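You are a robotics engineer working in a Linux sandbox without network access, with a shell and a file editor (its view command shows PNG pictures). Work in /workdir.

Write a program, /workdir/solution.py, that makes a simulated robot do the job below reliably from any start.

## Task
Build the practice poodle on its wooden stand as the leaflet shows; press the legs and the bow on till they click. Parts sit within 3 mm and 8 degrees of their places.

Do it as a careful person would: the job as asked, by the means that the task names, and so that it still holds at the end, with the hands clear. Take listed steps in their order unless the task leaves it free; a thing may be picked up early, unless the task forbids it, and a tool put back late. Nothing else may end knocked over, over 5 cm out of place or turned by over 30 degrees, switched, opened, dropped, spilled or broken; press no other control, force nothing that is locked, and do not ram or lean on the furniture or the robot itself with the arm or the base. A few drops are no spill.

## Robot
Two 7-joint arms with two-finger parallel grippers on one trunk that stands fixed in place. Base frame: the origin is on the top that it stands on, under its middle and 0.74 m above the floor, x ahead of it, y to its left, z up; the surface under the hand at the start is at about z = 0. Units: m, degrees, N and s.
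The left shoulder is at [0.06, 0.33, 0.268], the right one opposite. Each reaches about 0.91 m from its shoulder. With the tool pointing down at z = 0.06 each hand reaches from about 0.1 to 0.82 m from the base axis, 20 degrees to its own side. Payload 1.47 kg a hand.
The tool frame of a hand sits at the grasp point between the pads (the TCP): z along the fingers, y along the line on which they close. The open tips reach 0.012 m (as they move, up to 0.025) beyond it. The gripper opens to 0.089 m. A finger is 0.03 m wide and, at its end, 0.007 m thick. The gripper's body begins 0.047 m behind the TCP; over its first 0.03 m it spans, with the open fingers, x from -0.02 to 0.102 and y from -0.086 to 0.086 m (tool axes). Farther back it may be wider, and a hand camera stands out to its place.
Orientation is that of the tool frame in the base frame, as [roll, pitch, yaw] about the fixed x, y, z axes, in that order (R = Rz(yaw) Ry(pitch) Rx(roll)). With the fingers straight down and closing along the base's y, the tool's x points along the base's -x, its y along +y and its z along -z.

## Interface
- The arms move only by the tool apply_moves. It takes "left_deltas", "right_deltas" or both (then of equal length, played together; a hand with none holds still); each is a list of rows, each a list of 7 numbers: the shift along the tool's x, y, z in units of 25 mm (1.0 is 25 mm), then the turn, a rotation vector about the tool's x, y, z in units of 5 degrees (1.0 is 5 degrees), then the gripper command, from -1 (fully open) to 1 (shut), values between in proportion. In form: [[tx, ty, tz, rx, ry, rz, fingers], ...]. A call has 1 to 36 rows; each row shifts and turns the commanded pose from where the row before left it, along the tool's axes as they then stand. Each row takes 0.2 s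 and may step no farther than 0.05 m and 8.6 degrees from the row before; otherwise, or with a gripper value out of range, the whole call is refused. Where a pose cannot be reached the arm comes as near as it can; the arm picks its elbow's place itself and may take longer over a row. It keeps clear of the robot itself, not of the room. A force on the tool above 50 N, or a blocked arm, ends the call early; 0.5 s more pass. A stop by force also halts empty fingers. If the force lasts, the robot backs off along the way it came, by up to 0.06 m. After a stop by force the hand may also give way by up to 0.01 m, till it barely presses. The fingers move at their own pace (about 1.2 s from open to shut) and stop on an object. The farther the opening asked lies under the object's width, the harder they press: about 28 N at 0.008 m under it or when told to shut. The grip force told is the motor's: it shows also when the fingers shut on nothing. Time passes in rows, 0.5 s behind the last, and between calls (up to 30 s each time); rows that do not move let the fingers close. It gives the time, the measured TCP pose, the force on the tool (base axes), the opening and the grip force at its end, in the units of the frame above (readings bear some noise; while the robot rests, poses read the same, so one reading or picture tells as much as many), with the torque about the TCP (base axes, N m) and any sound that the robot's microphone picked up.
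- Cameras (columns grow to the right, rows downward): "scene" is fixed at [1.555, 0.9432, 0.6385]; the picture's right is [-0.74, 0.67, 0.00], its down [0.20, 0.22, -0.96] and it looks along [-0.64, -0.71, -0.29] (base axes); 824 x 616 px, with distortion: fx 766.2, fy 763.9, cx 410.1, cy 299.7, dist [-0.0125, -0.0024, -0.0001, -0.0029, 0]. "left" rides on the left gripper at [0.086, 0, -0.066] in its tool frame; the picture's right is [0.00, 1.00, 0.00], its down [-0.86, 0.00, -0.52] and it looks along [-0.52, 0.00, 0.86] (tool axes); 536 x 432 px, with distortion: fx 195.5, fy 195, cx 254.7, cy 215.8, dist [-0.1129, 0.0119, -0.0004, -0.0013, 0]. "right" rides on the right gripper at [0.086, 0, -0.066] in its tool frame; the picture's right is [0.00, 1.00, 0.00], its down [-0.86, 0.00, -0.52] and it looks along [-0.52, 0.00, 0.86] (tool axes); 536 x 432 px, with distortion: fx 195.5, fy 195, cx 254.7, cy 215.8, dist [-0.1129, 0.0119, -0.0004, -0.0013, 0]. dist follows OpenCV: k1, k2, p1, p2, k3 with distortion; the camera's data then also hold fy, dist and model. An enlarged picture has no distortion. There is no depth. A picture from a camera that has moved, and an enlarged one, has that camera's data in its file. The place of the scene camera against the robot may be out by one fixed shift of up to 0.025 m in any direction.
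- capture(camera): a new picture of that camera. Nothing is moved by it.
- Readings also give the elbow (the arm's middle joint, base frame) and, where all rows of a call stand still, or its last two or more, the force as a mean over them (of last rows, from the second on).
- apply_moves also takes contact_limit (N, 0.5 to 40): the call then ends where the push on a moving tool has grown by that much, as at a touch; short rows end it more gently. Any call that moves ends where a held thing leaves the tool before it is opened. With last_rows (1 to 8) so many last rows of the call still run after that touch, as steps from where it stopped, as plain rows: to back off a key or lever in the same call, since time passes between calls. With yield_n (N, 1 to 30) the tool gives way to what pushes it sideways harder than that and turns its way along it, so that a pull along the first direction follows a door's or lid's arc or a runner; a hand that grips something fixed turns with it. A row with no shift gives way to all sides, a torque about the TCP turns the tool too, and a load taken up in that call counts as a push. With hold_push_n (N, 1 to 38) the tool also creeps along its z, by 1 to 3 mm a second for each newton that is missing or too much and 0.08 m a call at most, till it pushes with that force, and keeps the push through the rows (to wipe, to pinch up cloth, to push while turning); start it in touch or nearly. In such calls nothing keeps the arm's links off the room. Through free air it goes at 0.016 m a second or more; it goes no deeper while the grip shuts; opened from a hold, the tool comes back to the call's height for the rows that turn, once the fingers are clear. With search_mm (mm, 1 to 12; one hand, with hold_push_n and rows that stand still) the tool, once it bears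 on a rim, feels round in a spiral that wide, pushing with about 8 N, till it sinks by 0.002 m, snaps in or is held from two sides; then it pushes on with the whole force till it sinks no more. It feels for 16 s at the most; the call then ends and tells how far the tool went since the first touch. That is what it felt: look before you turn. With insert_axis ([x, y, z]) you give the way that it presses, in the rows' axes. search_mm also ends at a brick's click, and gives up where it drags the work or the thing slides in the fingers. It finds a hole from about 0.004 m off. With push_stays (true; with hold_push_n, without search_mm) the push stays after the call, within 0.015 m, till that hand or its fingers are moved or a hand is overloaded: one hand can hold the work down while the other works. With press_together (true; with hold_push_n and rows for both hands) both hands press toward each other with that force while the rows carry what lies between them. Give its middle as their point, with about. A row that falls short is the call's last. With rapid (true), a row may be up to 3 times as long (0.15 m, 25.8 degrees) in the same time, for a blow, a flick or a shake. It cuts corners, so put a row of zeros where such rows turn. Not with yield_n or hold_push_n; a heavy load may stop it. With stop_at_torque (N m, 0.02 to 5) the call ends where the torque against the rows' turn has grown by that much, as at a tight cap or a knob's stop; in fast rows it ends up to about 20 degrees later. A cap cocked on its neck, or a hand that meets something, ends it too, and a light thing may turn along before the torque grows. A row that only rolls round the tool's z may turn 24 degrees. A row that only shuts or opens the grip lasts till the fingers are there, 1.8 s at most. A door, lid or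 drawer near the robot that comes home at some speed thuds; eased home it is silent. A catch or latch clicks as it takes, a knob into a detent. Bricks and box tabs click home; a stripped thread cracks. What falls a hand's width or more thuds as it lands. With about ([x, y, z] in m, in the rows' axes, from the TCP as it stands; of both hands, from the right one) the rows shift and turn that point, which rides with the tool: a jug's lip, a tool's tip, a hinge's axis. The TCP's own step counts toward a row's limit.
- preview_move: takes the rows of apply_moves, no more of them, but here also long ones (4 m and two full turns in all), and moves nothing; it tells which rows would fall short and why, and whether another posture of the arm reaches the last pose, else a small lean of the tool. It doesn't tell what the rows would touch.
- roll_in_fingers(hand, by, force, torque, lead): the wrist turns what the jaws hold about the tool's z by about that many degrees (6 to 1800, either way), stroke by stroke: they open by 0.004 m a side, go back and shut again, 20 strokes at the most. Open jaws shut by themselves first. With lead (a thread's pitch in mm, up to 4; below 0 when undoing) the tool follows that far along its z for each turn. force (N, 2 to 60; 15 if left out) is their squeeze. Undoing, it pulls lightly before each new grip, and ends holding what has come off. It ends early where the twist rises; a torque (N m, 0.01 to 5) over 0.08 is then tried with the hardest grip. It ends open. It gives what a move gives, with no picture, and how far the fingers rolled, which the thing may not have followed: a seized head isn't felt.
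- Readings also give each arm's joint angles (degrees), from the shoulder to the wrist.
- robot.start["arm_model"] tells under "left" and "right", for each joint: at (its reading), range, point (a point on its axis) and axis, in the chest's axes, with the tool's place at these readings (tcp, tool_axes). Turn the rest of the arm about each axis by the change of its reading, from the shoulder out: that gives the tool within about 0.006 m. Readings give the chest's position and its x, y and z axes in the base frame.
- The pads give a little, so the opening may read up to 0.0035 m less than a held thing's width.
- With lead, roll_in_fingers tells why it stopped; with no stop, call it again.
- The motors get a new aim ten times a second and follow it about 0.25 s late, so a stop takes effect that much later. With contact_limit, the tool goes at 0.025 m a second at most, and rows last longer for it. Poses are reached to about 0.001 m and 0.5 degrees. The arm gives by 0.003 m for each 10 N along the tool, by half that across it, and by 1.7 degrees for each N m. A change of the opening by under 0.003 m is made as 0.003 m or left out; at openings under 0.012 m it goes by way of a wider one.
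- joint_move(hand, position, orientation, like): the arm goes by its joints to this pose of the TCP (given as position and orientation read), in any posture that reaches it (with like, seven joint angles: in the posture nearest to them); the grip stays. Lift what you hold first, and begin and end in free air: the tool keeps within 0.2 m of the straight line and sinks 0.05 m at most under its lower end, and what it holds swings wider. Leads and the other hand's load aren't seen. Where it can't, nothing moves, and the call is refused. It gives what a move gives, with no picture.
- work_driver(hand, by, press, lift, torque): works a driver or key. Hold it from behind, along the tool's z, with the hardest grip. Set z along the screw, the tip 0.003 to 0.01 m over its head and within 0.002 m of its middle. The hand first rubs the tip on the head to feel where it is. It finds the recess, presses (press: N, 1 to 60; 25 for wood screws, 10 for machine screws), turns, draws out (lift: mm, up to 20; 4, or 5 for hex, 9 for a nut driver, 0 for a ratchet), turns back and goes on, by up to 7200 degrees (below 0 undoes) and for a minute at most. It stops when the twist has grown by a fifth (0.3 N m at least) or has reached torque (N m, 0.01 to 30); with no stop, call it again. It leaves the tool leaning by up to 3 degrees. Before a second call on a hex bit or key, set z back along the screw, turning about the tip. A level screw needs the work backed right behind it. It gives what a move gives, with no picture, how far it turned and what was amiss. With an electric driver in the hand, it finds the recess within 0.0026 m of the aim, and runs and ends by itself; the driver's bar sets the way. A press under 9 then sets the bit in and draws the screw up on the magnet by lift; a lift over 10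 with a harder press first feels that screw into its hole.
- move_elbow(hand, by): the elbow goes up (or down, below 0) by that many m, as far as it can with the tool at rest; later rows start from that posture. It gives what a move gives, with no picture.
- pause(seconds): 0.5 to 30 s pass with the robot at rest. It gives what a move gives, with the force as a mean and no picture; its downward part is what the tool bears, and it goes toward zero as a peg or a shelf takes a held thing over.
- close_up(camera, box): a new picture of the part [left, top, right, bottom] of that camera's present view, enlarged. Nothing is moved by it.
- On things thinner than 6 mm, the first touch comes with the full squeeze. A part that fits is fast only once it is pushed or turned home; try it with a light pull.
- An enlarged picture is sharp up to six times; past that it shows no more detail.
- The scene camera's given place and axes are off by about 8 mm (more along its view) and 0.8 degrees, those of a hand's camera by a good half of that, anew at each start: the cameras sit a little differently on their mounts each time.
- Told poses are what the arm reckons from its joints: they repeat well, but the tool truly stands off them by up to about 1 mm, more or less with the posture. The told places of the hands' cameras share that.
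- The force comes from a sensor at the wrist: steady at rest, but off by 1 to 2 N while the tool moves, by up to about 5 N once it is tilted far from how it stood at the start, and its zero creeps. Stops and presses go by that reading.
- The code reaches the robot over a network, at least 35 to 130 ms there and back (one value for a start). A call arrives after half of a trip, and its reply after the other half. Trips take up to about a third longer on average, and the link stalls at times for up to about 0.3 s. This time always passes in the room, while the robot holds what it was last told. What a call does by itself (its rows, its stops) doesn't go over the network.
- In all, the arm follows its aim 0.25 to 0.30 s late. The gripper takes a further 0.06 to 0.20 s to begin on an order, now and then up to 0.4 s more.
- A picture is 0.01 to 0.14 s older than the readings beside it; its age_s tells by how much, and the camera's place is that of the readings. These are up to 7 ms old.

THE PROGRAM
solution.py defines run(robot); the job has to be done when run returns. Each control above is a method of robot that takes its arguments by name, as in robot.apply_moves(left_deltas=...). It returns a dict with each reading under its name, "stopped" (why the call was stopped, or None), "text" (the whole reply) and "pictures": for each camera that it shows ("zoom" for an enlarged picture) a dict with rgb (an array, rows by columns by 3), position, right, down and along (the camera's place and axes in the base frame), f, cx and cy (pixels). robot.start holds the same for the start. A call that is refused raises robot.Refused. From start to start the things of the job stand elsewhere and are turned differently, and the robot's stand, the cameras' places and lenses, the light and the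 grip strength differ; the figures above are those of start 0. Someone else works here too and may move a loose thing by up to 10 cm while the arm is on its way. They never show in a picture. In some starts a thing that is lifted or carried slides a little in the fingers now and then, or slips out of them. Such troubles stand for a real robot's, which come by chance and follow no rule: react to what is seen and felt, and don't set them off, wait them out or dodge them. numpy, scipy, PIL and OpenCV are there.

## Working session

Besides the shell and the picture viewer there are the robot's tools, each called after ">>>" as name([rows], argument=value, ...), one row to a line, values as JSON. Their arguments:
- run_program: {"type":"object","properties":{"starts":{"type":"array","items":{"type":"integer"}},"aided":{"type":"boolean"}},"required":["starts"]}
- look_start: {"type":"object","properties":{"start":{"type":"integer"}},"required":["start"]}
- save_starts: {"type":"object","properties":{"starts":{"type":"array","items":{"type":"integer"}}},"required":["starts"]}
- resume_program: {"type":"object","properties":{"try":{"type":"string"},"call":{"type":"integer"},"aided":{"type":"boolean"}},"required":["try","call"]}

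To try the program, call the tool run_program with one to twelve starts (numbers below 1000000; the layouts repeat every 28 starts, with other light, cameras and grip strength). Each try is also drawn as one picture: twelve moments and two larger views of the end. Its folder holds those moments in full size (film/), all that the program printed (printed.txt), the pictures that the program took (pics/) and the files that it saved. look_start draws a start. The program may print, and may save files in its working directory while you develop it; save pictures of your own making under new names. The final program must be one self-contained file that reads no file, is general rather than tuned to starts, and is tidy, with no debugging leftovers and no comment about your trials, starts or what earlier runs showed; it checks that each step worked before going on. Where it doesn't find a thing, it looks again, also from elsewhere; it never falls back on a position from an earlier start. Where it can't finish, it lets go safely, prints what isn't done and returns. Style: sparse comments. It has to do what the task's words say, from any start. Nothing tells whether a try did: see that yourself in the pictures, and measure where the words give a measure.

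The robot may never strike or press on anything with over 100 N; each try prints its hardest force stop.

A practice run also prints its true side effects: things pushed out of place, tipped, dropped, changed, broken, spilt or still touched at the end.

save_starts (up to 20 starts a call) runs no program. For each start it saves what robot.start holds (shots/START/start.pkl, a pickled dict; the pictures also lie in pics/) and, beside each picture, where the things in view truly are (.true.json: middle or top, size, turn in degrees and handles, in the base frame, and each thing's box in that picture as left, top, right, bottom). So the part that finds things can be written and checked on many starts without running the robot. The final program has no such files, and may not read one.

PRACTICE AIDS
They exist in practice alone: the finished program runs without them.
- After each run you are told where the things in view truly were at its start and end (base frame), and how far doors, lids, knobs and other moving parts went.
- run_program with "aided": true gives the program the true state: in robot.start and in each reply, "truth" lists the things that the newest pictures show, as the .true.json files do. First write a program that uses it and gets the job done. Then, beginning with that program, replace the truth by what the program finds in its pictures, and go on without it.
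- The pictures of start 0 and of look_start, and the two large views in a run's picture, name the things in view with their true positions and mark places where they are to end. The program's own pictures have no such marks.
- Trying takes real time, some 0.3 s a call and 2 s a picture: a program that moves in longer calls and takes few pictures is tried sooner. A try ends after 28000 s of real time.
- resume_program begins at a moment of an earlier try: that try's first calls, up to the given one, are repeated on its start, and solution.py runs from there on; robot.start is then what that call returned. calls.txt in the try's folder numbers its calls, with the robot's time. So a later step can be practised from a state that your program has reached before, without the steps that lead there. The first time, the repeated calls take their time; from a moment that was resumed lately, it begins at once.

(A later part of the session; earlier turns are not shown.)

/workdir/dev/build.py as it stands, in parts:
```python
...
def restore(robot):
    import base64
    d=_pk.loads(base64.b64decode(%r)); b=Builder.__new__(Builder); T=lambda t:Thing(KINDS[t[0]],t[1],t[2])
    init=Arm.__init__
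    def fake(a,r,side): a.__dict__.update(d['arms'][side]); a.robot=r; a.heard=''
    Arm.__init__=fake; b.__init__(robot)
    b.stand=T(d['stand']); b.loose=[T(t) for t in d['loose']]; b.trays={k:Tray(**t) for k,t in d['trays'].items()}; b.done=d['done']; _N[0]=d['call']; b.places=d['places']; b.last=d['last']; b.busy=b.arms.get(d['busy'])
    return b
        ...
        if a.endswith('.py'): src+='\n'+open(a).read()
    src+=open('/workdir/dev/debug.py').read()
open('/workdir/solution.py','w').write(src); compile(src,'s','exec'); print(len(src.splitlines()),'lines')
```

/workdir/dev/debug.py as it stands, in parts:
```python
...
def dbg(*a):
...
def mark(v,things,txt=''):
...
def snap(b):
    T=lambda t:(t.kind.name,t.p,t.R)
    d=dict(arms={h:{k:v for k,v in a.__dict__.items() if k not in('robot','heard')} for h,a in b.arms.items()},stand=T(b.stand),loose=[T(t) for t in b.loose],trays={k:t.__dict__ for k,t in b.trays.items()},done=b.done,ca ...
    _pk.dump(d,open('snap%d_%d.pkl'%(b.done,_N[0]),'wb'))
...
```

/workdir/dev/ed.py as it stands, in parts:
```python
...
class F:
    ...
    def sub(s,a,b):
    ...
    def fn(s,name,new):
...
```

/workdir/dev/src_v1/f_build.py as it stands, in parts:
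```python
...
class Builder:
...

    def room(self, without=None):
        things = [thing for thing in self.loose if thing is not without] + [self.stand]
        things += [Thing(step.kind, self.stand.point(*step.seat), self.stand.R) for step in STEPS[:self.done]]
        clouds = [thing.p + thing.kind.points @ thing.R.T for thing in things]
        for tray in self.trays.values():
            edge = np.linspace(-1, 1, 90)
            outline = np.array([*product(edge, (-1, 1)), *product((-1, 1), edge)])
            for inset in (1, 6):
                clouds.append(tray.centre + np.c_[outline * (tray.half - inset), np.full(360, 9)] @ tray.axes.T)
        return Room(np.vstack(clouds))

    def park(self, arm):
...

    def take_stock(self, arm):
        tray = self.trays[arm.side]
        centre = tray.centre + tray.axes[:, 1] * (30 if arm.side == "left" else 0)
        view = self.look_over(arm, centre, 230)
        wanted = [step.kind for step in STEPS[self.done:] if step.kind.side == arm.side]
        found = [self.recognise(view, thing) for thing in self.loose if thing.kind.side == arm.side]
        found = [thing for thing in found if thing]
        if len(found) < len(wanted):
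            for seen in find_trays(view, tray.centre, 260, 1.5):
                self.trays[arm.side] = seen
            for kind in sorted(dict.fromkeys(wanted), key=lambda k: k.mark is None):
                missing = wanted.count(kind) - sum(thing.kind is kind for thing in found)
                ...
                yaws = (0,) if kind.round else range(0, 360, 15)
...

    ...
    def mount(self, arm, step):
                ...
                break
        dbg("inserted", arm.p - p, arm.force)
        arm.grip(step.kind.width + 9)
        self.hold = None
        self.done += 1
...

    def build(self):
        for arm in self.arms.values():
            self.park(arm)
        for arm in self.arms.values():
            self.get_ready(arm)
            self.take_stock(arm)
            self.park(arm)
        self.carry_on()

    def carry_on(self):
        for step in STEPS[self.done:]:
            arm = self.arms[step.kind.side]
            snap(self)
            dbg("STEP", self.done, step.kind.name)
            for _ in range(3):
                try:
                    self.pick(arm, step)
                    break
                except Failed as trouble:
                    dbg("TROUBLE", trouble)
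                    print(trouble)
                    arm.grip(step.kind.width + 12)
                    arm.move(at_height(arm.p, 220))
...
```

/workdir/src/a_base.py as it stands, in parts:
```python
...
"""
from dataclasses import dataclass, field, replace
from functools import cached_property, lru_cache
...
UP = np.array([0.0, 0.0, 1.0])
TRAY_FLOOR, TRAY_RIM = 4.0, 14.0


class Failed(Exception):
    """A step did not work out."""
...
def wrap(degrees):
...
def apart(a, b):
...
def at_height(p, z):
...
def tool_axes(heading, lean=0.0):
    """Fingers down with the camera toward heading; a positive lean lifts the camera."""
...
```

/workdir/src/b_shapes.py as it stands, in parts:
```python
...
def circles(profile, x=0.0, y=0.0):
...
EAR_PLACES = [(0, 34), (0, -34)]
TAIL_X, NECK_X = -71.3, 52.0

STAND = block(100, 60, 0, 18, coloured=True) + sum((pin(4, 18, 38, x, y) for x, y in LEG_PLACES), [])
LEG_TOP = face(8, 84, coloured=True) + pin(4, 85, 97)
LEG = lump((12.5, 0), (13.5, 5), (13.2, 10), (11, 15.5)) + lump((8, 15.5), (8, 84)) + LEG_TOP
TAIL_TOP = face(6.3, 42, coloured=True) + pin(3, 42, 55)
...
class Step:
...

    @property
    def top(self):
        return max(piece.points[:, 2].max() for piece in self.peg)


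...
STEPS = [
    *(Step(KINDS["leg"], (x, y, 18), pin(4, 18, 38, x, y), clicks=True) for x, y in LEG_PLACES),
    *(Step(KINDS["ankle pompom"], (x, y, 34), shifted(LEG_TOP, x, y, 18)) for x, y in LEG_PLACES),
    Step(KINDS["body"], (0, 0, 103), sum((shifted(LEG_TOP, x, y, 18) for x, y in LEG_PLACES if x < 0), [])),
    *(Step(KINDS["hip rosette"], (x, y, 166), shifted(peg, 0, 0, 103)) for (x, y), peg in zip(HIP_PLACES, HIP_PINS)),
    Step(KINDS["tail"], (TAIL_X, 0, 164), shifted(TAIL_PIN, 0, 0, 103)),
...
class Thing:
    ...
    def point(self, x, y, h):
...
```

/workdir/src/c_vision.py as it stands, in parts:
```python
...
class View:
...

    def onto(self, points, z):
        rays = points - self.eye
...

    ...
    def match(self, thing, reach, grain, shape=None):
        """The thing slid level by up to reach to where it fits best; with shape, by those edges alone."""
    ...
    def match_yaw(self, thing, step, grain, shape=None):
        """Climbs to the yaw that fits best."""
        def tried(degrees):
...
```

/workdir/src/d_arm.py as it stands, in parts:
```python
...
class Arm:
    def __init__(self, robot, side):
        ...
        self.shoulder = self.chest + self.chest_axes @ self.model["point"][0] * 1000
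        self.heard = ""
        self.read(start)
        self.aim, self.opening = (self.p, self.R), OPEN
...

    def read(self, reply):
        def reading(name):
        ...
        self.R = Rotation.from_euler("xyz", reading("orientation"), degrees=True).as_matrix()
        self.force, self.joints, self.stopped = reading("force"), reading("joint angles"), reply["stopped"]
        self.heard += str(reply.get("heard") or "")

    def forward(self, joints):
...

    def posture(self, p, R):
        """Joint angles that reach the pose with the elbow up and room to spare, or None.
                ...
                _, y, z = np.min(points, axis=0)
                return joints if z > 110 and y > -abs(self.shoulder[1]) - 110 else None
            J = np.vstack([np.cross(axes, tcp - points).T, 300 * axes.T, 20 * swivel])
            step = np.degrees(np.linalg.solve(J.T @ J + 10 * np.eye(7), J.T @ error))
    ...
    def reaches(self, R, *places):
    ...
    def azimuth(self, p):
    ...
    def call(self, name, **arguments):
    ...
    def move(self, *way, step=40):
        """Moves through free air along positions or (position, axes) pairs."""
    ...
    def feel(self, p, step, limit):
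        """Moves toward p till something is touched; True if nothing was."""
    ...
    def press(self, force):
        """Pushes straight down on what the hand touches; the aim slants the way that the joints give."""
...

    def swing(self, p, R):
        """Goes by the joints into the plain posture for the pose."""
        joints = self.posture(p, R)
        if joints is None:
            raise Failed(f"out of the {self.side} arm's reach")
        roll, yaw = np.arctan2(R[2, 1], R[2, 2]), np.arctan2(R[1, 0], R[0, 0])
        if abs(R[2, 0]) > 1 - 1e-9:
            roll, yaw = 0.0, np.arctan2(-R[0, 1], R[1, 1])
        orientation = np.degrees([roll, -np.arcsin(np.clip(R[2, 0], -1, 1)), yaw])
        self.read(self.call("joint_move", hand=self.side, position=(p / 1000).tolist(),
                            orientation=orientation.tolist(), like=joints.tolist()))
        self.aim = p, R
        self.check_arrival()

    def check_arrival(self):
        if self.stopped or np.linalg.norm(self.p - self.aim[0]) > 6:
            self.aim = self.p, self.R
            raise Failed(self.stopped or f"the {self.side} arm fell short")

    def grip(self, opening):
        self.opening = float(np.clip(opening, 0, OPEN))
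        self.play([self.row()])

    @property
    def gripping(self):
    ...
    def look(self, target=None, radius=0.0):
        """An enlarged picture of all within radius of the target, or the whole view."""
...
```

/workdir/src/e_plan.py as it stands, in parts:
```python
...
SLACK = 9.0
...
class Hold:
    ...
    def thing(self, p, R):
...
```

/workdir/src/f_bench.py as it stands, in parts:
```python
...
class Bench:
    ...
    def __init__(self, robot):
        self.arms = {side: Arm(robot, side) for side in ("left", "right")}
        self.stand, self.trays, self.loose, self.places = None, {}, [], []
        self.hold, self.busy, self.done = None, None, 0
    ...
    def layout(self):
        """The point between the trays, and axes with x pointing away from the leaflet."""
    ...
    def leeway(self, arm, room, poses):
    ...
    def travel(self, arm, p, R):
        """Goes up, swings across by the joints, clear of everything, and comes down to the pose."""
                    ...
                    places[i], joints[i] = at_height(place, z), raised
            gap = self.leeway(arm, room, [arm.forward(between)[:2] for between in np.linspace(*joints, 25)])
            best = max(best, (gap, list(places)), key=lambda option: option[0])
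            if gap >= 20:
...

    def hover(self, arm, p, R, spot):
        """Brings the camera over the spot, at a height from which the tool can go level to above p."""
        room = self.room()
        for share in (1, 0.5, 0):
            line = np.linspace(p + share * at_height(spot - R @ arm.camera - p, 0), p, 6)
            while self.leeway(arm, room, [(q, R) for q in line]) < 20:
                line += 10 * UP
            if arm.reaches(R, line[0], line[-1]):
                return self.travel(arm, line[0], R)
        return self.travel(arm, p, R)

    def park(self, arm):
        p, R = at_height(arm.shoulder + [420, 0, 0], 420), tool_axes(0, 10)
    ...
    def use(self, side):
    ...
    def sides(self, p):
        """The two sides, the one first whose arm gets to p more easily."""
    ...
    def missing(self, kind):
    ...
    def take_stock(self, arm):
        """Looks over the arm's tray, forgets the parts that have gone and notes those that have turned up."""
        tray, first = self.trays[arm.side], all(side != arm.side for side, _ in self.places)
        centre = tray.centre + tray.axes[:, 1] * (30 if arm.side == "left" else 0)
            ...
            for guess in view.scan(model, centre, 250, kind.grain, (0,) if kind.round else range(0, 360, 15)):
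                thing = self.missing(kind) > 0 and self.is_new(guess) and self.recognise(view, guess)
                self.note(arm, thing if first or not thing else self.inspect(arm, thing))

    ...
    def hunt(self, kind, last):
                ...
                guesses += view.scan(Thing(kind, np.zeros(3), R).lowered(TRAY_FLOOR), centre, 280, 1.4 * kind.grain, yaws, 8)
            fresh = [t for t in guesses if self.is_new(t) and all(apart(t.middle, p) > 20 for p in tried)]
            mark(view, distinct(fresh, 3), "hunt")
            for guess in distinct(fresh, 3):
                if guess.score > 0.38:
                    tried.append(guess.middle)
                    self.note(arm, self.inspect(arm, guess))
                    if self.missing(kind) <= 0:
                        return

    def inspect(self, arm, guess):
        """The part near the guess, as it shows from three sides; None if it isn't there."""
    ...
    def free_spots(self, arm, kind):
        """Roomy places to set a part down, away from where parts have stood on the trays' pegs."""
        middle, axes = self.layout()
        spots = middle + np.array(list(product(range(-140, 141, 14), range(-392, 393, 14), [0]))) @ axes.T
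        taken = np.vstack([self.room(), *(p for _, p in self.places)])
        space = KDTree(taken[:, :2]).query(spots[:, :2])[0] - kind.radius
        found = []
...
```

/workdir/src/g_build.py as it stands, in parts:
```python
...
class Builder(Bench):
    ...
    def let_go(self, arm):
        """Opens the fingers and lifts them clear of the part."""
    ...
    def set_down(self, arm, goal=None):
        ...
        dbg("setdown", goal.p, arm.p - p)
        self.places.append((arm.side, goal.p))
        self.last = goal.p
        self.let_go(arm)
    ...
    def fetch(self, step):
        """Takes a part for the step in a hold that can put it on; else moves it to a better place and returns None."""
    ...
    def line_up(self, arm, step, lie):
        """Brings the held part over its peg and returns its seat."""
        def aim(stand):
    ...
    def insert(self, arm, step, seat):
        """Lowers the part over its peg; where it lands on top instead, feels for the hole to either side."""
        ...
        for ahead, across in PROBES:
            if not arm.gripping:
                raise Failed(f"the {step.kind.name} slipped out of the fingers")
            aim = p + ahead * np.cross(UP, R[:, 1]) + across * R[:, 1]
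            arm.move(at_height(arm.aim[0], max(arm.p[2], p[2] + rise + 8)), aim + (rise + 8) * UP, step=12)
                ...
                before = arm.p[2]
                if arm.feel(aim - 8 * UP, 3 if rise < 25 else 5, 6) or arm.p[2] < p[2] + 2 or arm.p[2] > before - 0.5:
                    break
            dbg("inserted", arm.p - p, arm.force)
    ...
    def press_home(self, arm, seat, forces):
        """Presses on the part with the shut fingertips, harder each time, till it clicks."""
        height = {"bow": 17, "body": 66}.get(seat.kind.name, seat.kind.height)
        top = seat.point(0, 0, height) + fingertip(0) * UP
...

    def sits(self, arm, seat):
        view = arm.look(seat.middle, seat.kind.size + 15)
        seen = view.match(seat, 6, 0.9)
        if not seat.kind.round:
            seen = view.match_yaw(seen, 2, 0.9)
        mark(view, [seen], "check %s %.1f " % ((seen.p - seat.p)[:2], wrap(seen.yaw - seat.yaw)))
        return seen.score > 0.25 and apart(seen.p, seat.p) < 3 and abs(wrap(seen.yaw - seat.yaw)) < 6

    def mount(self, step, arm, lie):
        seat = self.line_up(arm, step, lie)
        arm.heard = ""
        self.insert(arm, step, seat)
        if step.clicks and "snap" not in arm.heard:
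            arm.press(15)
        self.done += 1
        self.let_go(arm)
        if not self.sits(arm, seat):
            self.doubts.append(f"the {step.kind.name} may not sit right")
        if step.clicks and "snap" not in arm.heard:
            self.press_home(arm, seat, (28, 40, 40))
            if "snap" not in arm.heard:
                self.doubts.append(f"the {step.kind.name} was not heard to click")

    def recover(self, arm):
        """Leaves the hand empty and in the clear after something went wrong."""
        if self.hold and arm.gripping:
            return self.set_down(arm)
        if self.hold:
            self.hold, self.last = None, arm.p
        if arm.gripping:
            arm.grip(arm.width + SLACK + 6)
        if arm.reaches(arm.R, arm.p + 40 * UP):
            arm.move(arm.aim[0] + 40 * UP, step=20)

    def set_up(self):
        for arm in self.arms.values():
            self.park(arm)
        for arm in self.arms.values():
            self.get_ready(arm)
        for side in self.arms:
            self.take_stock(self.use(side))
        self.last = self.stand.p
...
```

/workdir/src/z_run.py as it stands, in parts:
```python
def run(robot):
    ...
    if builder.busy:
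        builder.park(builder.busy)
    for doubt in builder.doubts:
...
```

```bash
cd /workdir && cat > /tmp/e.py <<'E'
exec(open('/workdir/dev/ed.py').read())
with F('a') as f:
    f.sub('from dataclasses','from contextlib import suppress\nfrom dataclasses')
    f.sub('TRAY_FLOOR, TRAY_RIM = 4.0, 14.0\n','')
with F('b') as f:
    f.sub('TAIL_X, NECK_X = -71.3, 52.0\n','''TAIL_X, NECK_X = -71.3, 52.0
TRAY_FLOOR, TRAY_RIM = 4.0, 14.0
TRAY_PEGS = {"left": [(-20, -15, 14), (-20, -70, 14), (-100, -58, 14), (-100, -62, 14)],
             "right": [(-20, 85, 14), *((110, y, 18) for y in (-80, -25, 30, 85))]}
''')
with F('d') as f:
    f.sub('''        self.heard = ""
''','''        self.heard, self.obstacles = "", np.zeros((0, 3))
''')
    f.sub('''        self.force, self.joints, self.stopped = reading("force"), reading("joint angles"), reply["stopped"]
''','''        self.joints, self.stopped = reading("joint angles"), reply["stopped"]
        self.gripping = reading("grasp_force") > 2.5 and self.width > 2.5
''')
    f.sub('''                return joints if z > 110 and y > -abs(self.shoulder[1]) - 110 else None
''','''                return joints if z > 110 and y > -abs(self.shoulder[1]) - 110 and self.elbow_room(joints) > 15 else None
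''')
    f.sub('''    def posture(self''','''    def elbow_room(self, joints):
        """How far the forearm keeps from the obstacles."""
        _, _, axes, points = self.forward(joints)
        forearm = np.linspace(points[5], points[5] + axes[4] * (axes[4] @ (points[3] - points[5])), 12)
        return np.linalg.norm(forearm[:, None] - self.obstacles, axis=2).min(initial=200) - 75

    def posture(self''')
    f.fn('swing','''
    def swing(self, p, R):
        """Goes by the joints into the plain posture for the pose, in stages if it can't be done in one."""
        joints = self.posture(p, R)
        if joints is None:
            raise Failed(f"out of the {self.side} arm's reach")
        try:
            self.joint_move(p, R, joints)
        except Failed:
            for between in np.linspace(self.joints, joints, 5)[1:-1]:
                self.joint_move(*self.forward(between)[:2], between)
                self.check_arrival()
            self.joint_move(p, R, joints)
        self.check_arrival()

    def joint_move(self, p, R, joints):
        roll, yaw = np.arctan2(R[2, 1], R[2, 2]), np.arctan2(R[1, 0], R[0, 0])
        if abs(R[2, 0]) > 1 - 1e-9:
            roll, yaw = 0.0, np.arctan2(-R[0, 1], R[1, 1])
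        orientation = np.degrees([roll, -np.arcsin(np.clip(R[2, 0], -1, 1)), yaw])
        self.read(self.call("joint_move", hand=self.side, position=(p / 1000).tolist(),
                            orientation=orientation.tolist(), like=joints.tolist()))
        self.aim = p, R
''')
    f.sub('''    @property
    def gripping(self):
        return self.width > self.opening + 2
''','''    def would_see(self, spot, p, R):
        """Whether the spot is in the camera's view from this pose, and not behind the gripper's body."""
        x, _, z = R.T @ (spot - p) - self.camera
        return -6 < np.degrees(np.arctan2(-x, z)) < 65
''')
with F('c') as f:
    f.sub('''    def onto(self''','''    def hides(self, thing, point):
        """Whether the line of sight to the point goes through the thing."""
        ray = (point - self.eye) / np.linalg.norm(point - self.eye)
        return np.linalg.norm(np.cross(thing.points - point, ray), axis=1).min() < 2

    def onto(self''')
with F('f') as f:
    f.sub('self.stand, self.trays, self.loose, self.places = None, {}, [], []','self.stand, self.trays, self.loose = None, {}, []')
    f.sub('''    def room(self, without=None):
        """Points on all that the hands must keep clear of."""
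        things = [thing for thing in self.loose if thing is not without]
        clouds = [thing.points for thing in (*things, self.stand, *map(self.seat, STEPS[:self.done]))]
''','''    def parts(self):
        return self.loose + [self.seat(step) for step in STEPS[:self.done]]

    def room(self, without=None):
        """Points on all that the hands must keep clear of."""
        clouds = [thing.points for thing in (self.stand, *self.parts()) if thing is not without]
        for side, tray in self.trays.items():
            clouds += [tray.centre + circles([(4, z)], x, y) @ tray.axes.T for x, y, z in TRAY_PEGS[side]]
''')
    f.sub('''            gap = self.leeway(arm, room, [arm.forward(between)[:2] for between in np.linspace(*joints, 25)])
''','''            way = np.linspace(*joints, 25)
            gap = min(self.leeway(arm, room, [arm.forward(between)[:2] for between in way]), *map(arm.elbow_room, way))
''')
    f.fn('hover','''
    def hover(self, arm, p, R, spot):
        """Brings the camera over the spot, at a height from which the tool can go level to above p."""
        room = self.room()
        for share in (1, 0.5, 0):
            line = np.linspace(p + share * at_height(spot - R @ arm.camera - p, 0), p, 6)
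            while self.leeway(arm, room, [(q, R) for q in line]) < 20:
                line += 10 * UP
            if (share == 0 or arm.would_see(spot, line[0], R)) and arm.reaches(R, line[0], line[-1]):
                return self.travel(arm, line[0], R)
        return self.travel(arm, p, R)
''')
    f.fn('is_new','''
    def is_new(self, thing, view=None):
        """False for a part that is known already, and for a print on the leaflet."""
        middle, axes = self.layout()
        x, y, _ = (thing.middle - middle) @ axes
        return (x > -215 or abs(y) > 260) and not any(
            view.hides(part, thing.middle) if view else np.linalg.norm(thing.middle - part.middle) < 16
            for part in self.parts())
''')
    f.sub('def take_stock(self, arm):','def take_stock(self, arm, first=False):')
    f.sub('tray, first = self.trays[arm.side], all(side != arm.side for side, _ in self.places)','tray = self.trays[arm.side]')
    f.sub('self.is_new(guess) and','self.is_new(guess, view) and')
    f.sub('self.note(arm, thing if','self.note(thing if')
    f.fn('note','''
    def note(self, thing):
        if thing:
            self.loose.append(thing)
''')
    f.sub('if self.is_new(t) and all(','if t.score > 0.38 and self.is_new(t, view) and all(')
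    f.sub('''                if guess.score > 0.38:
                    tried.append(guess.middle)
                    self.note(arm, self.inspect(arm, guess))
                    if self.missing(kind) <= 0:
                        return
''','''                tried.append(guess.middle)
                self.note(self.inspect(self.use(self.sides(guess.middle)[0]), guess))
                if self.missing(kind) <= 0:
                    return
''')
    f.sub('''"""Roomy places to set a part down, away from where parts have stood on the trays' pegs."""''','''"""Roomy places to set a part down."""''')
    f.sub('''        taken = np.vstack([self.room(), *(p for _, p in self.places)])
        space = KDTree(taken[:, :2])''','''        space = KDTree(self.room()[:, :2])''')
with F('g') as f:
    f.sub('''        self.places.append((arm.side, goal.p))
''','')
    f.sub('self.note(arm, self.inspect','self.note(self.inspect')
    f.sub('self.take_stock(self.use(side))','self.take_stock(self.use(side), first=True)')
    f.sub('''            if not arm.gripping:
                raise Failed(f"the {step.kind.name} slipped out of the fingers")
''','')
    f.sub('''            dbg("inserted", arm.p - p, arm.force)
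            if arm.p[2] - p[2] < min(rise - 3, 9):
''','''            dbg("inserted", arm.p - p)
            if arm.p[2] - p[2] < min(rise - 3, 9) or not arm.gripping:
''')
    f.sub('''                if arm.feel(aim - 8 * UP, 3 if rise < 25 else 5, 6) or arm.p[2] < p[2] + 2 or arm.p[2] > before - 0.5:
''','''                free = arm.feel(aim - 8 * UP, 3 if rise < 25 else 5, 6)
                if free or not arm.gripping or not p[2] + 2 < arm.p[2] < before - 0.5:
''')
    f.fn('sits','''
    def sits(self, arm, seat):
        """The part as it shows in its place, if need be at a second look from straight above; else None."""
        for again in (False, True):
            if again:
                self.hover(arm, seat.point(0, 0, seat.kind.height + 70), tool_axes(arm.azimuth(seat.p)), seat.middle)
            view = arm.look(seat.middle, seat.kind.size + 15)
            seen = view.match(seat, 8, 0.9)
            if not seat.kind.round:
                seen = view.match_yaw(seen, 2, 0.9)
            mark(view, [seen], "check %s %.1f " % ((seen.p - seat.p)[:2], wrap(seen.yaw - seat.yaw)))
            if seen.score > 0.28 and apart(seen.p, seat.p) < 5:
                return seen
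        return None
''')
    f.fn('mount','''
    def mount(self, step, arm, lie):
        name, seat = step.kind.name, self.line_up(arm, step, lie)
        if not arm.gripping:
            raise Failed(f"the {name} slipped out of the fingers")
        dbg(*([mark(v, [v.match_yaw(v.match(t, 6, 0.9), 2, 0.6)], "hand %s %.1f" % (t.p, t.yaw)) for t in [self.hold.thing(arm.p, arm.R)] for v in [arm.look(t.middle, t.kind.size + 10)]] if not step.kind.round else []))
        arm.heard = ""
        self.insert(arm, step, seat)
        if step.clicks and arm.gripping and "snap" not in arm.heard:
            arm.press(15)
        self.done, self.last = self.done + 1, seat.p
        self.let_go(arm)
        if not self.sits(arm, seat) and "snap" not in arm.heard:
            self.done -= 1
            raise Failed(f"the {name} is not in its place")
        if step.clicks and "snap" not in arm.heard:
            self.press_home(arm, seat, (28, 40, 40))
            if "snap" not in arm.heard:
                self.doubts.append(f"the {name} was not heard to click")
''')
    f.fn('recover','''
    def recover(self, arm):
        """Leaves the hand empty and in the clear after something went wrong."""
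        if self.hold and arm.gripping:
            with suppress(Failed):
                return self.set_down(arm)
        if self.hold:
            self.last = arm.p
            if arm.gripping:
                arm.feel(at_height(arm.aim[0], 0), 5, 3)
            return self.let_go(arm)
        if arm.gripping:
            arm.grip(arm.width + SLACK + 6)
        if arm.reaches(arm.R, arm.p + 40 * UP):
            arm.move(arm.aim[0] + 40 * UP, step=20)
''')
    f.fn('build','''
    def build(self):
        tries = 0
        while self.done < len(STEPS):
            step, before = STEPS[self.done], self.done
            snap(self)
            dbg("STEP", self.done, step.kind.name)
            for arm in self.arms.values():
                arm.obstacles = np.array([max(part.points, key=UP.dot) for part in (self.stand, *self.parts())])
            try:
                fetched = self.fetch(step)
                if fetched:
                    self.mount(step, *fetched)
            except Failed as trouble:
                dbg("TROUBLE", trouble)
                print(f"{step.kind.name}: {trouble}")
                with suppress(Failed):
                    self.recover(self.busy)
            tries = 0 if self.done > before else tries + 1
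            if tries == 8:
                raise Failed(f"the {step.kind.name} could not be put on")
''')
    f.sub('''height = {"bow": 17, "body": 66}.get(seat.kind.name, seat.kind.height)''','''height = 17 if seat.kind.name == "bow" else seat.kind.height''')
with F('z') as f:
    f.sub('''        builder.park(builder.busy)''','''        with suppress(Failed):
            builder.park(builder.busy)''')
with F('/workdir/dev/debug.py') as f:
    f.sub('places=b.places,','')
with F('/workdir/dev/build.py') as f:
    f.sub(" b.places=d['places'];","")
    f.sub("a.heard=''","a.heard=''; a.gripping=False")
E
python /tmp/e.py && python dev/build.py
```

```text
1410 lines
```

>>> run_program(starts=[1,2,3,6,21,9], aided=true)

```text
start 1: the program ran to its end; ended at 774 s after 547 calls; force stops 0; side effects: none; picture: runs/017_start1/film.png
truly, at the start (base frame, m): poodle stand middle [0.556, 0.023, 0.019], turned 84.0 degrees; ankle pompom middle [0.597, -0.364, 0.018], turned 87.0 degrees; ankle pompom middle [0.6, -0.309, 0.018], turned 87.0 degrees; ankle pompom middle [0.603, -0.254, 0.018], turned 87.0 degrees; ankle pompom middle [0.606, -0.199, 0.018], turned 87.0 degrees; poodle body middle [0.461, -0.291, 0.064], turned 87.0 degrees; hip rosette middle [0.534, -0.361, 0.014], turned 87.0 degrees; hip rosette middle [0.537, -0.301, 0.014], turned 87.0 degrees; poodle tail middle [0.541, -0.196, 0.032], turned 87.0 degrees; tail pompom middle [0.54, -0.246, 0.02], turned 87.0 degrees; neck ruff middle [0.642, 0.231, 0.016], turned 88.0 degrees; poodle collar middle [0.518, 0.35, 0.01], turned 50.0 degrees; poodle head middle [0.453, 0.252, 0.041], turned 88.0 degrees; poodle ear middle [0.532, 0.224, 0.025], turned 88.0 degrees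; poodle ear middle [0.648, 0.388, 0.025], turned 57.0 degrees; topknot middle [0.584, 0.342, 0.015], turned -115.0 degrees
truly, at the end (base frame, m): poodle stand middle [0.554, 0.022, 0.019], turned 84.0 degrees; ankle pompom middle [0.568, -0.028, 0.048], turned 96.0 degrees; ankle pompom middle [0.579, 0.068, 0.048], turned 46.0 degrees; ankle pompom middle [0.529, -0.023, 0.048], turned 79.0 degrees; ankle pompom middle [0.539, 0.072, 0.048], turned 80.0 degrees; poodle body middle [0.554, 0.022, 0.163], turned 84.0 degrees; hip rosette middle [0.565, -0.017, 0.176], turned 81.0 degrees; hip rosette middle [0.536, -0.014, 0.176], turned 35.0 degrees; poodle tail middle [0.547, -0.048, 0.192], turned 112.0 degrees; tail pompom middle [0.547, -0.048, 0.222], turned 96.0 degrees; neck ruff middle [0.559, 0.074, 0.184], turned 67.0 degrees; poodle collar middle [0.56, 0.073, 0.201], turned 33.0 degrees; poodle head middle [0.561, 0.09, 0.245], turned 84.0 degrees; poodle ear middle [0.526, 0.078, 0.233], turned 96.0 degrees; poodle ear middle [0.594, 0.071, 0.233], turned 112.0 degrees; topknot middle [0.559, 0.074, 0.259], turned -137.0 degrees
real 1070 cpu 23 calls [547, 774.2] pics 178

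start 2: the program ran to its end; ended at 820 s after 575 calls; force stops 0; side effects: none; picture: runs/017_start2/film.png
truly, at the start (base frame, m): poodle stand middle [0.525, 0.005, 0.019], turned 87.0 degrees; ankle pompom middle [0.542, -0.378, 0.018], turned 87.0 degrees; ankle pompom middle [0.545, -0.323, 0.018], turned 87.0 degrees; ankle pompom middle [0.549, -0.268, 0.018], turned 87.0 degrees; ankle pompom middle [0.552, -0.213, 0.018], turned 87.0 degrees; poodle body middle [0.406, -0.305, 0.064], turned 87.0 degrees; hip rosette middle [0.479, -0.374, 0.014], turned 87.0 degrees; hip rosette middle [0.483, -0.315, 0.014], turned 87.0 degrees; poodle tail middle [0.487, -0.21, 0.032], turned 87.0 degrees; tail pompom middle [0.486, -0.26, 0.02], turned 87.0 degrees; neck ruff middle [0.654, 0.196, 0.016], turned 81.0 degrees; poodle collar middle [0.658, 0.349, 0.01], turned 71.0 degrees; poodle head middle [0.469, 0.241, 0.041], turned 81.0 degrees; poodle ear middle [0.544, 0.203, 0.025], turned 81.0 degrees; poodle ear middle [0.594, 0.379, 0.025], turned 107.0 degrees; topknot middle [0.518, 0.348, 0.015], turned 162.0 degrees
truly, at the end (base frame, m): poodle stand middle [0.524, 0.004, 0.019], turned 87.0 degrees; ankle pompom middle [0.541, -0.045, 0.048], turned 98.0 degrees; ankle pompom middle [0.547, 0.051, 0.048], turned 53.0 degrees; ankle pompom middle [0.501, -0.043, 0.048], turned 68.0 degrees; ankle pompom middle [0.507, 0.053, 0.048], turned 83.0 degrees; poodle body middle [0.525, 0.005, 0.163], turned 87.0 degrees; hip rosette middle [0.538, -0.034, 0.176], turned 83.0 degrees; hip rosette middle [0.507, -0.032, 0.176], turned 38.0 degrees; poodle tail middle [0.521, -0.066, 0.192], turned 114.0 degrees;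 tail pompom middle [0.521, -0.066, 0.222], turned 98.0 degrees; neck ruff middle [0.528, 0.056, 0.184], turned 63.0 degrees; poodle collar middle [0.529, 0.056, 0.201], turned -23.0 degrees; poodle head middle [0.529, 0.073, 0.245], turned 87.0 degrees; poodle ear middle [0.494, 0.059, 0.233], turned 94.0 degrees; poodle ear middle [0.562, 0.054, 0.233], turned -150.0 degrees; topknot middle [0.528, 0.057, 0.259], turned 128.0 degrees
leg: the leg would not go on
real 1093 cpu 27 calls [575, 819.6] pics 186

start 3: the program ran to its end; ended at 701 s after 525 calls; force stops 0; side effects: none; picture: runs/017_start3/film.png
truly, at the start (base frame, m): poodle stand middle [0.535, 0.097, 0.019], turned 103.0 degrees; ankle pompom middle [0.572, -0.28, 0.018], turned 88.0 degrees; ankle pompom middle [0.573, -0.225, 0.018], turned 88.0 degrees; ankle pompom middle [0.575, -0.17, 0.018], turned 88.0 degrees; ankle pompom middle [0.576, -0.115, 0.018], turned 88.0 degrees; poodle body middle [0.433, -0.211, 0.064], turned 88.0 degrees; hip rosette middle [0.509, -0.278, 0.014], turned 88.0 degrees; hip rosette middle [0.51, -0.218, 0.014], turned 88.0 degrees; poodle tail middle [0.511, -0.113, 0.032], turned 88.0 degrees; tail pompom middle [0.512, -0.163, 0.02], turned 88.0 degrees; neck ruff middle [0.619, 0.3, 0.016], turned 88.0 degrees; poodle collar middle [0.627, 0.414, 0.01], turned -143.0 degrees; poodle head middle [0.429, 0.322, 0.041], turned 88.0 degrees; poodle ear middle [0.509, 0.294, 0.025], turned 88.0 degrees; poodle ear middle [0.532, 0.331, 0.025], turned -180.0 degrees; topknot middle [0.548, 0.524, 0.011], turned 18.0 degrees
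truly, at the end (base frame, m): poodle stand middle [0.534, 0.096, 0.019], turned 103.0 degrees; ankle pompom middle [0.564, 0.054, 0.048], turned 42.0 degrees; ankle pompom middle [0.543, 0.148, 0.048], turned 103.0 degrees; ankle pompom middle [0.525, 0.045, 0.048], turned 86.0 degrees; ankle pompom middle [0.503, 0.138, 0.048], turned 86.0 degrees; poodle body middle [0.534, 0.097, 0.163], turned 103.0 degrees; hip rosette middle [0.558, 0.063, 0.176], turned 101.0 degrees; hip rosette middle [0.528, 0.057, 0.176], turned 41.0 degrees; poodle tail middle [0.55, 0.028, 0.192], turned 115.0 degrees; tail pompom middle [0.55, 0.028, 0.222], turned 117.0 degrees; neck ruff middle [0.522, 0.148, 0.184], turned 71.0 degrees; poodle collar middle [0.523, 0.148, 0.201], turned -175.0 degrees; poodle head middle [0.519, 0.163, 0.245], turned 103.0 degrees; poodle ear middle [0.49, 0.14, 0.233], turned 102.0 degrees; poodle ear middle [0.556, 0.155, 0.233], turned -166.0 degrees; topknot middle [0.523, 0.147, 0.259], turned -73.0 degrees
real 953 cpu 37 calls [525, 701.2] pics 186

start 6: the program ran to its end; ended at 903 s after 646 calls; force stops 0; side effects: none; picture: runs/017_start6/film.png
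truly, at the start (base frame, m): poodle stand middle [0.411, 0.02, 0.019], turned 128.0 degrees; ankle pompom middle [0.728, -0.222, 0.018], turned 132.0 degrees; ankle pompom middle [0.691, -0.181, 0.018], turned 132.0 degrees; ankle pompom middle [0.655, -0.14, 0.018], turned 132.0 degrees; ankle pompom middle [0.618, -0.099, 0.018], turned 132.0 degrees; poodle body middle [0.581, -0.267, 0.064], turned 132.0 degrees; hip rosette middle [0.681, -0.264, 0.014], turned 132.0 degrees; hip rosette middle [0.641, -0.22, 0.014], turned 132.0 degrees; poodle tail middle [0.57, -0.143, 0.032], turned 132.0 degrees; tail pompom middle [0.605, -0.179, 0.02], turned 132.0 degrees; neck ruff middle [0.372, 0.241, 0.016], turned 131.0 degrees; poodle collar middle [0.172, 0.356, 0.006], turned -9.0 degrees; poodle head middle [0.218, 0.128, 0.041], turned 131.0 degrees; poodle ear middle [0.296, 0.161, 0.025], turned 131.0 degrees; poodle ear middle [0.296, 0.244, 0.025], turned 41.0 degrees; topknot middle [0.158, 0.217, 0.015], turned 72.0 degrees
truly, at the end (base frame, m): poodle stand middle [0.408, 0.019, 0.019], turned 129.0 degrees; ankle pompom middle [0.454, -0.006, 0.048], turned 157.0 degrees; ankle pompom middle [0.394, 0.068, 0.048], turned -159.0 degrees; ankle pompom middle [0.423, -0.032, 0.048], turned -174.0 degrees; ankle pompom middle [0.362, 0.042, 0.048], turned -159.0 degrees; poodle body middle [0.409, 0.018, 0.163], turned 130.0 degrees; hip rosette middle [0.445, -0.001, 0.176], turned 172.0 degrees; hip rosette middle [0.421, -0.021, 0.176], turned 156.0 degrees; poodle tail middle [0.454, -0.036, 0.192], turned 157.0 degrees; tail pompom middle [0.455, -0.036, 0.222], turned 161.0 degrees; neck ruff middle [0.508, 0.104, 0.012], turned 92.0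 degrees; poodle collar middle [0.172, 0.356, 0.006], turned -9.0 degrees; poodle head middle [0.218, 0.128, 0.041], turned 131.0 degrees; poodle ear middle [0.296, 0.161, 0.025], turned 131.0 degrees; poodle ear middle [0.296, 0.244, 0.025], turned 41.0 degrees; topknot middle [0.158, 0.217, 0.015], turned 72.0 degrees
leg: no free way for the right arm
neck ruff: the place for the neck ruff was not found
neck ruff: the place for the neck ruff was not found
neck ruff: the place for the neck ruff was not found
neck ruff: the place for the neck ruff was not found
neck ruff: the place for the neck ruff was not found
neck ruff: the place for the neck ruff was not found
neck ruff: the place for the neck ruff was not found
neck ruff: the place for the neck ruff was not found
Stopped: the neck ruff could not be put on.
Not done: neck ruff, collar, head, ear, ear, topknot, bow
real 1127 cpu 54 calls [646, 903.3] pics 230

start 21: the program ran to its end; ended at 1315 s after 866 calls; force stops 0; side effects: none; picture: runs/017_start21/film.png
truly, at the start (base frame, m): poodle stand middle [0.481, -0.055, 0.019], turned 144.0 degrees; ankle pompom middle [0.738, -0.291, 0.018], turned 132.0 degrees; ankle pompom middle [0.701, -0.25, 0.018], turned 132.0 degrees; ankle pompom middle [0.665, -0.209, 0.018], turned 132.0 degrees; ankle pompom middle [0.628, -0.168, 0.018], turned 132.0 degrees; poodle body middle [0.59, -0.336, 0.064], turned 132.0 degrees; hip rosette middle [0.691, -0.333, 0.014], turned 132.0 degrees; hip rosette middle [0.651, -0.288, 0.014], turned 132.0 degrees; poodle tail middle [0.58, -0.211, 0.032], turned 132.0 degrees; tail pompom middle [0.614, -0.247, 0.02], turned 132.0 degrees; neck ruff middle [0.386, 0.172, 0.016], turned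 132.0 degrees; poodle collar middle [0.31, 0.248, 0.01], turned -113.0 degrees; poodle head middle [0.233, 0.058, 0.041], turned 132.0 degrees; poodle ear middle [0.31, 0.092, 0.025], turned 132.0 degrees; poodle ear middle [0.24, 0.311, 0.021], turned 123.0 degrees; topknot middle [0.183, 0.191, 0.015], turned 132.0 degrees
truly, at the end (base frame, m): poodle stand middle [0.475, -0.057, 0.019], turned 146.0 degrees; ankle pompom middle [0.526, -0.068, 0.048], turned 170.0 degrees; ankle pompom middle [0.447, -0.015, 0.048], turned -143.0 degrees; ankle pompom middle [0.503, -0.101, 0.048], turned 173.0 degrees; ankle pompom middle [0.424, -0.047, 0.048], turned -172.0 degrees; poodle body middle [0.476, -0.058, 0.163], turned 146.0 degrees; hip rosette middle [0.516, -0.066, 0.176], turned -172.0 degrees; hip rosette middle [0.499, -0.091, 0.176], turned 166.0 degrees; poodle tail middle [0.535, -0.098, 0.192], turned 135.0 degrees; tail pompom middle [0.536, -0.098, 0.222], turned 143.0 degrees; neck ruff middle [0.434, -0.029, 0.184], turned 118.0 degrees; poodle collar middle [0.434, -0.029, 0.201], turned -148.0 degrees; poodle head middle [0.42, -0.019, 0.245], turned 146.0 degrees; poodle ear middle [0.414, -0.057, 0.233], turned 51.0 degrees; poodle ear middle [0.453, -0.001, 0.233], turned 45.0 degrees; topknot middle [0.434, -0.028, 0.259], turned 83.0 degrees
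leg: no free way for the right arm
ankle pompom: the ankle pompom would not go on
ankle pompom: the ankle pompom would not go on
bow: the place for the bow was not found
bow: the left arm fell short
Stopped: the bow could not be put on.
Not done: bow
real 1773 cpu 143 calls [866, 1315.0] pics 262

start 9: the program ran to its end; ended at 1040 s after 748 calls; force stops 0; side effects: none; picture: runs/017_start9/film.png
truly, at the start (base frame, m): poodle stand middle [0.482, 0.011, 0.019], turned 88.0 degrees; ankle pompom middle [0.549, -0.385, 0.018], turned 89.0 degrees; ankle pompom middle [0.55, -0.33, 0.018], turned 89.0 degrees; ankle pompom middle [0.55, -0.275, 0.018], turned 89.0 degrees; ankle pompom middle [0.551, -0.22, 0.018], turned 89.0 degrees; poodle body middle [0.41, -0.318, 0.064], turned 89.0 degrees; hip rosette middle [0.486, -0.384, 0.014], turned 89.0 degrees; hip rosette middle [0.487, -0.324, 0.014], turned 89.0 degrees; poodle tail middle [0.486, -0.219, 0.032], turned 89.0 degrees; tail pompom middle [0.487, -0.269, 0.02], turned 89.0 degrees; neck ruff middle [0.615, 0.197, 0.016], turned 87.0 degrees; poodle collar middle [0.54, 0.307, 0.01], turned -82.0 degrees; poodle head middle [0.426, 0.223, 0.041], turned 87.0 degrees; poodle ear middle [0.505, 0.193, 0.025], turned 87.0 degrees; poodle ear middle [0.562, 0.259, 0.025], turned 83.0 degrees; topknot middle [0.459, 0.307, 0.015], turned -81.0 degrees
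truly, at the end (base frame, m): poodle stand middle [0.481, 0.011, 0.019], turned 89.0 degrees; ankle pompom middle [0.499, -0.037, 0.048], turned 103.0 degrees; ankle pompom middle [0.501, 0.059, 0.048], turned 162.0 degrees; ankle pompom middle [0.459, -0.036, 0.048], turned 89.0 degrees; ankle pompom middle [0.462, 0.059, 0.048], turned 75.0 degrees; poodle body middle [0.481, 0.01, 0.163], turned 89.0 degrees; hip rosette middle [0.496, -0.028, 0.176], turned 89.0 degrees; hip rosette middle [0.465, -0.027, 0.176], turned 28.0 degrees; poodle tail middle [0.48, -0.06, 0.192], turned 118.0 degrees; tail pompom middle [0.48, -0.06, 0.222], turned 104.0 degrees; neck ruff middle [0.481, 0.062, 0.184], turned 71.0 degrees; poodle collar middle [0.532, 0.326, 0.01], turned -61.0 degrees; poodle head middle [0.426, 0.223, 0.041], turned 87.0 degrees; poodle ear middle [0.505, 0.193, 0.025], turned 87.0 degrees; poodle ear middle [0.562, 0.259, 0.025], turned 83.0 degrees; topknot middle [0.459, 0.307, 0.015], turned -81.0 degrees
leg: the leg would not go on
collar: the place for the collar was not found
collar: the place for the collar was not found
collar: the place for the collar was not found
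collar: the place for the collar was not found
collar: the place for the collar was not found
collar: the place for the collar was not found
collar: the place for the collar was not found
collar: the place for the collar was not found
Stopped: the collar could not be put on.
Not done: collar, head, ear, ear, topknot, bow
real 1360 cpu 55 calls [748, 1040.0] pics 249
```

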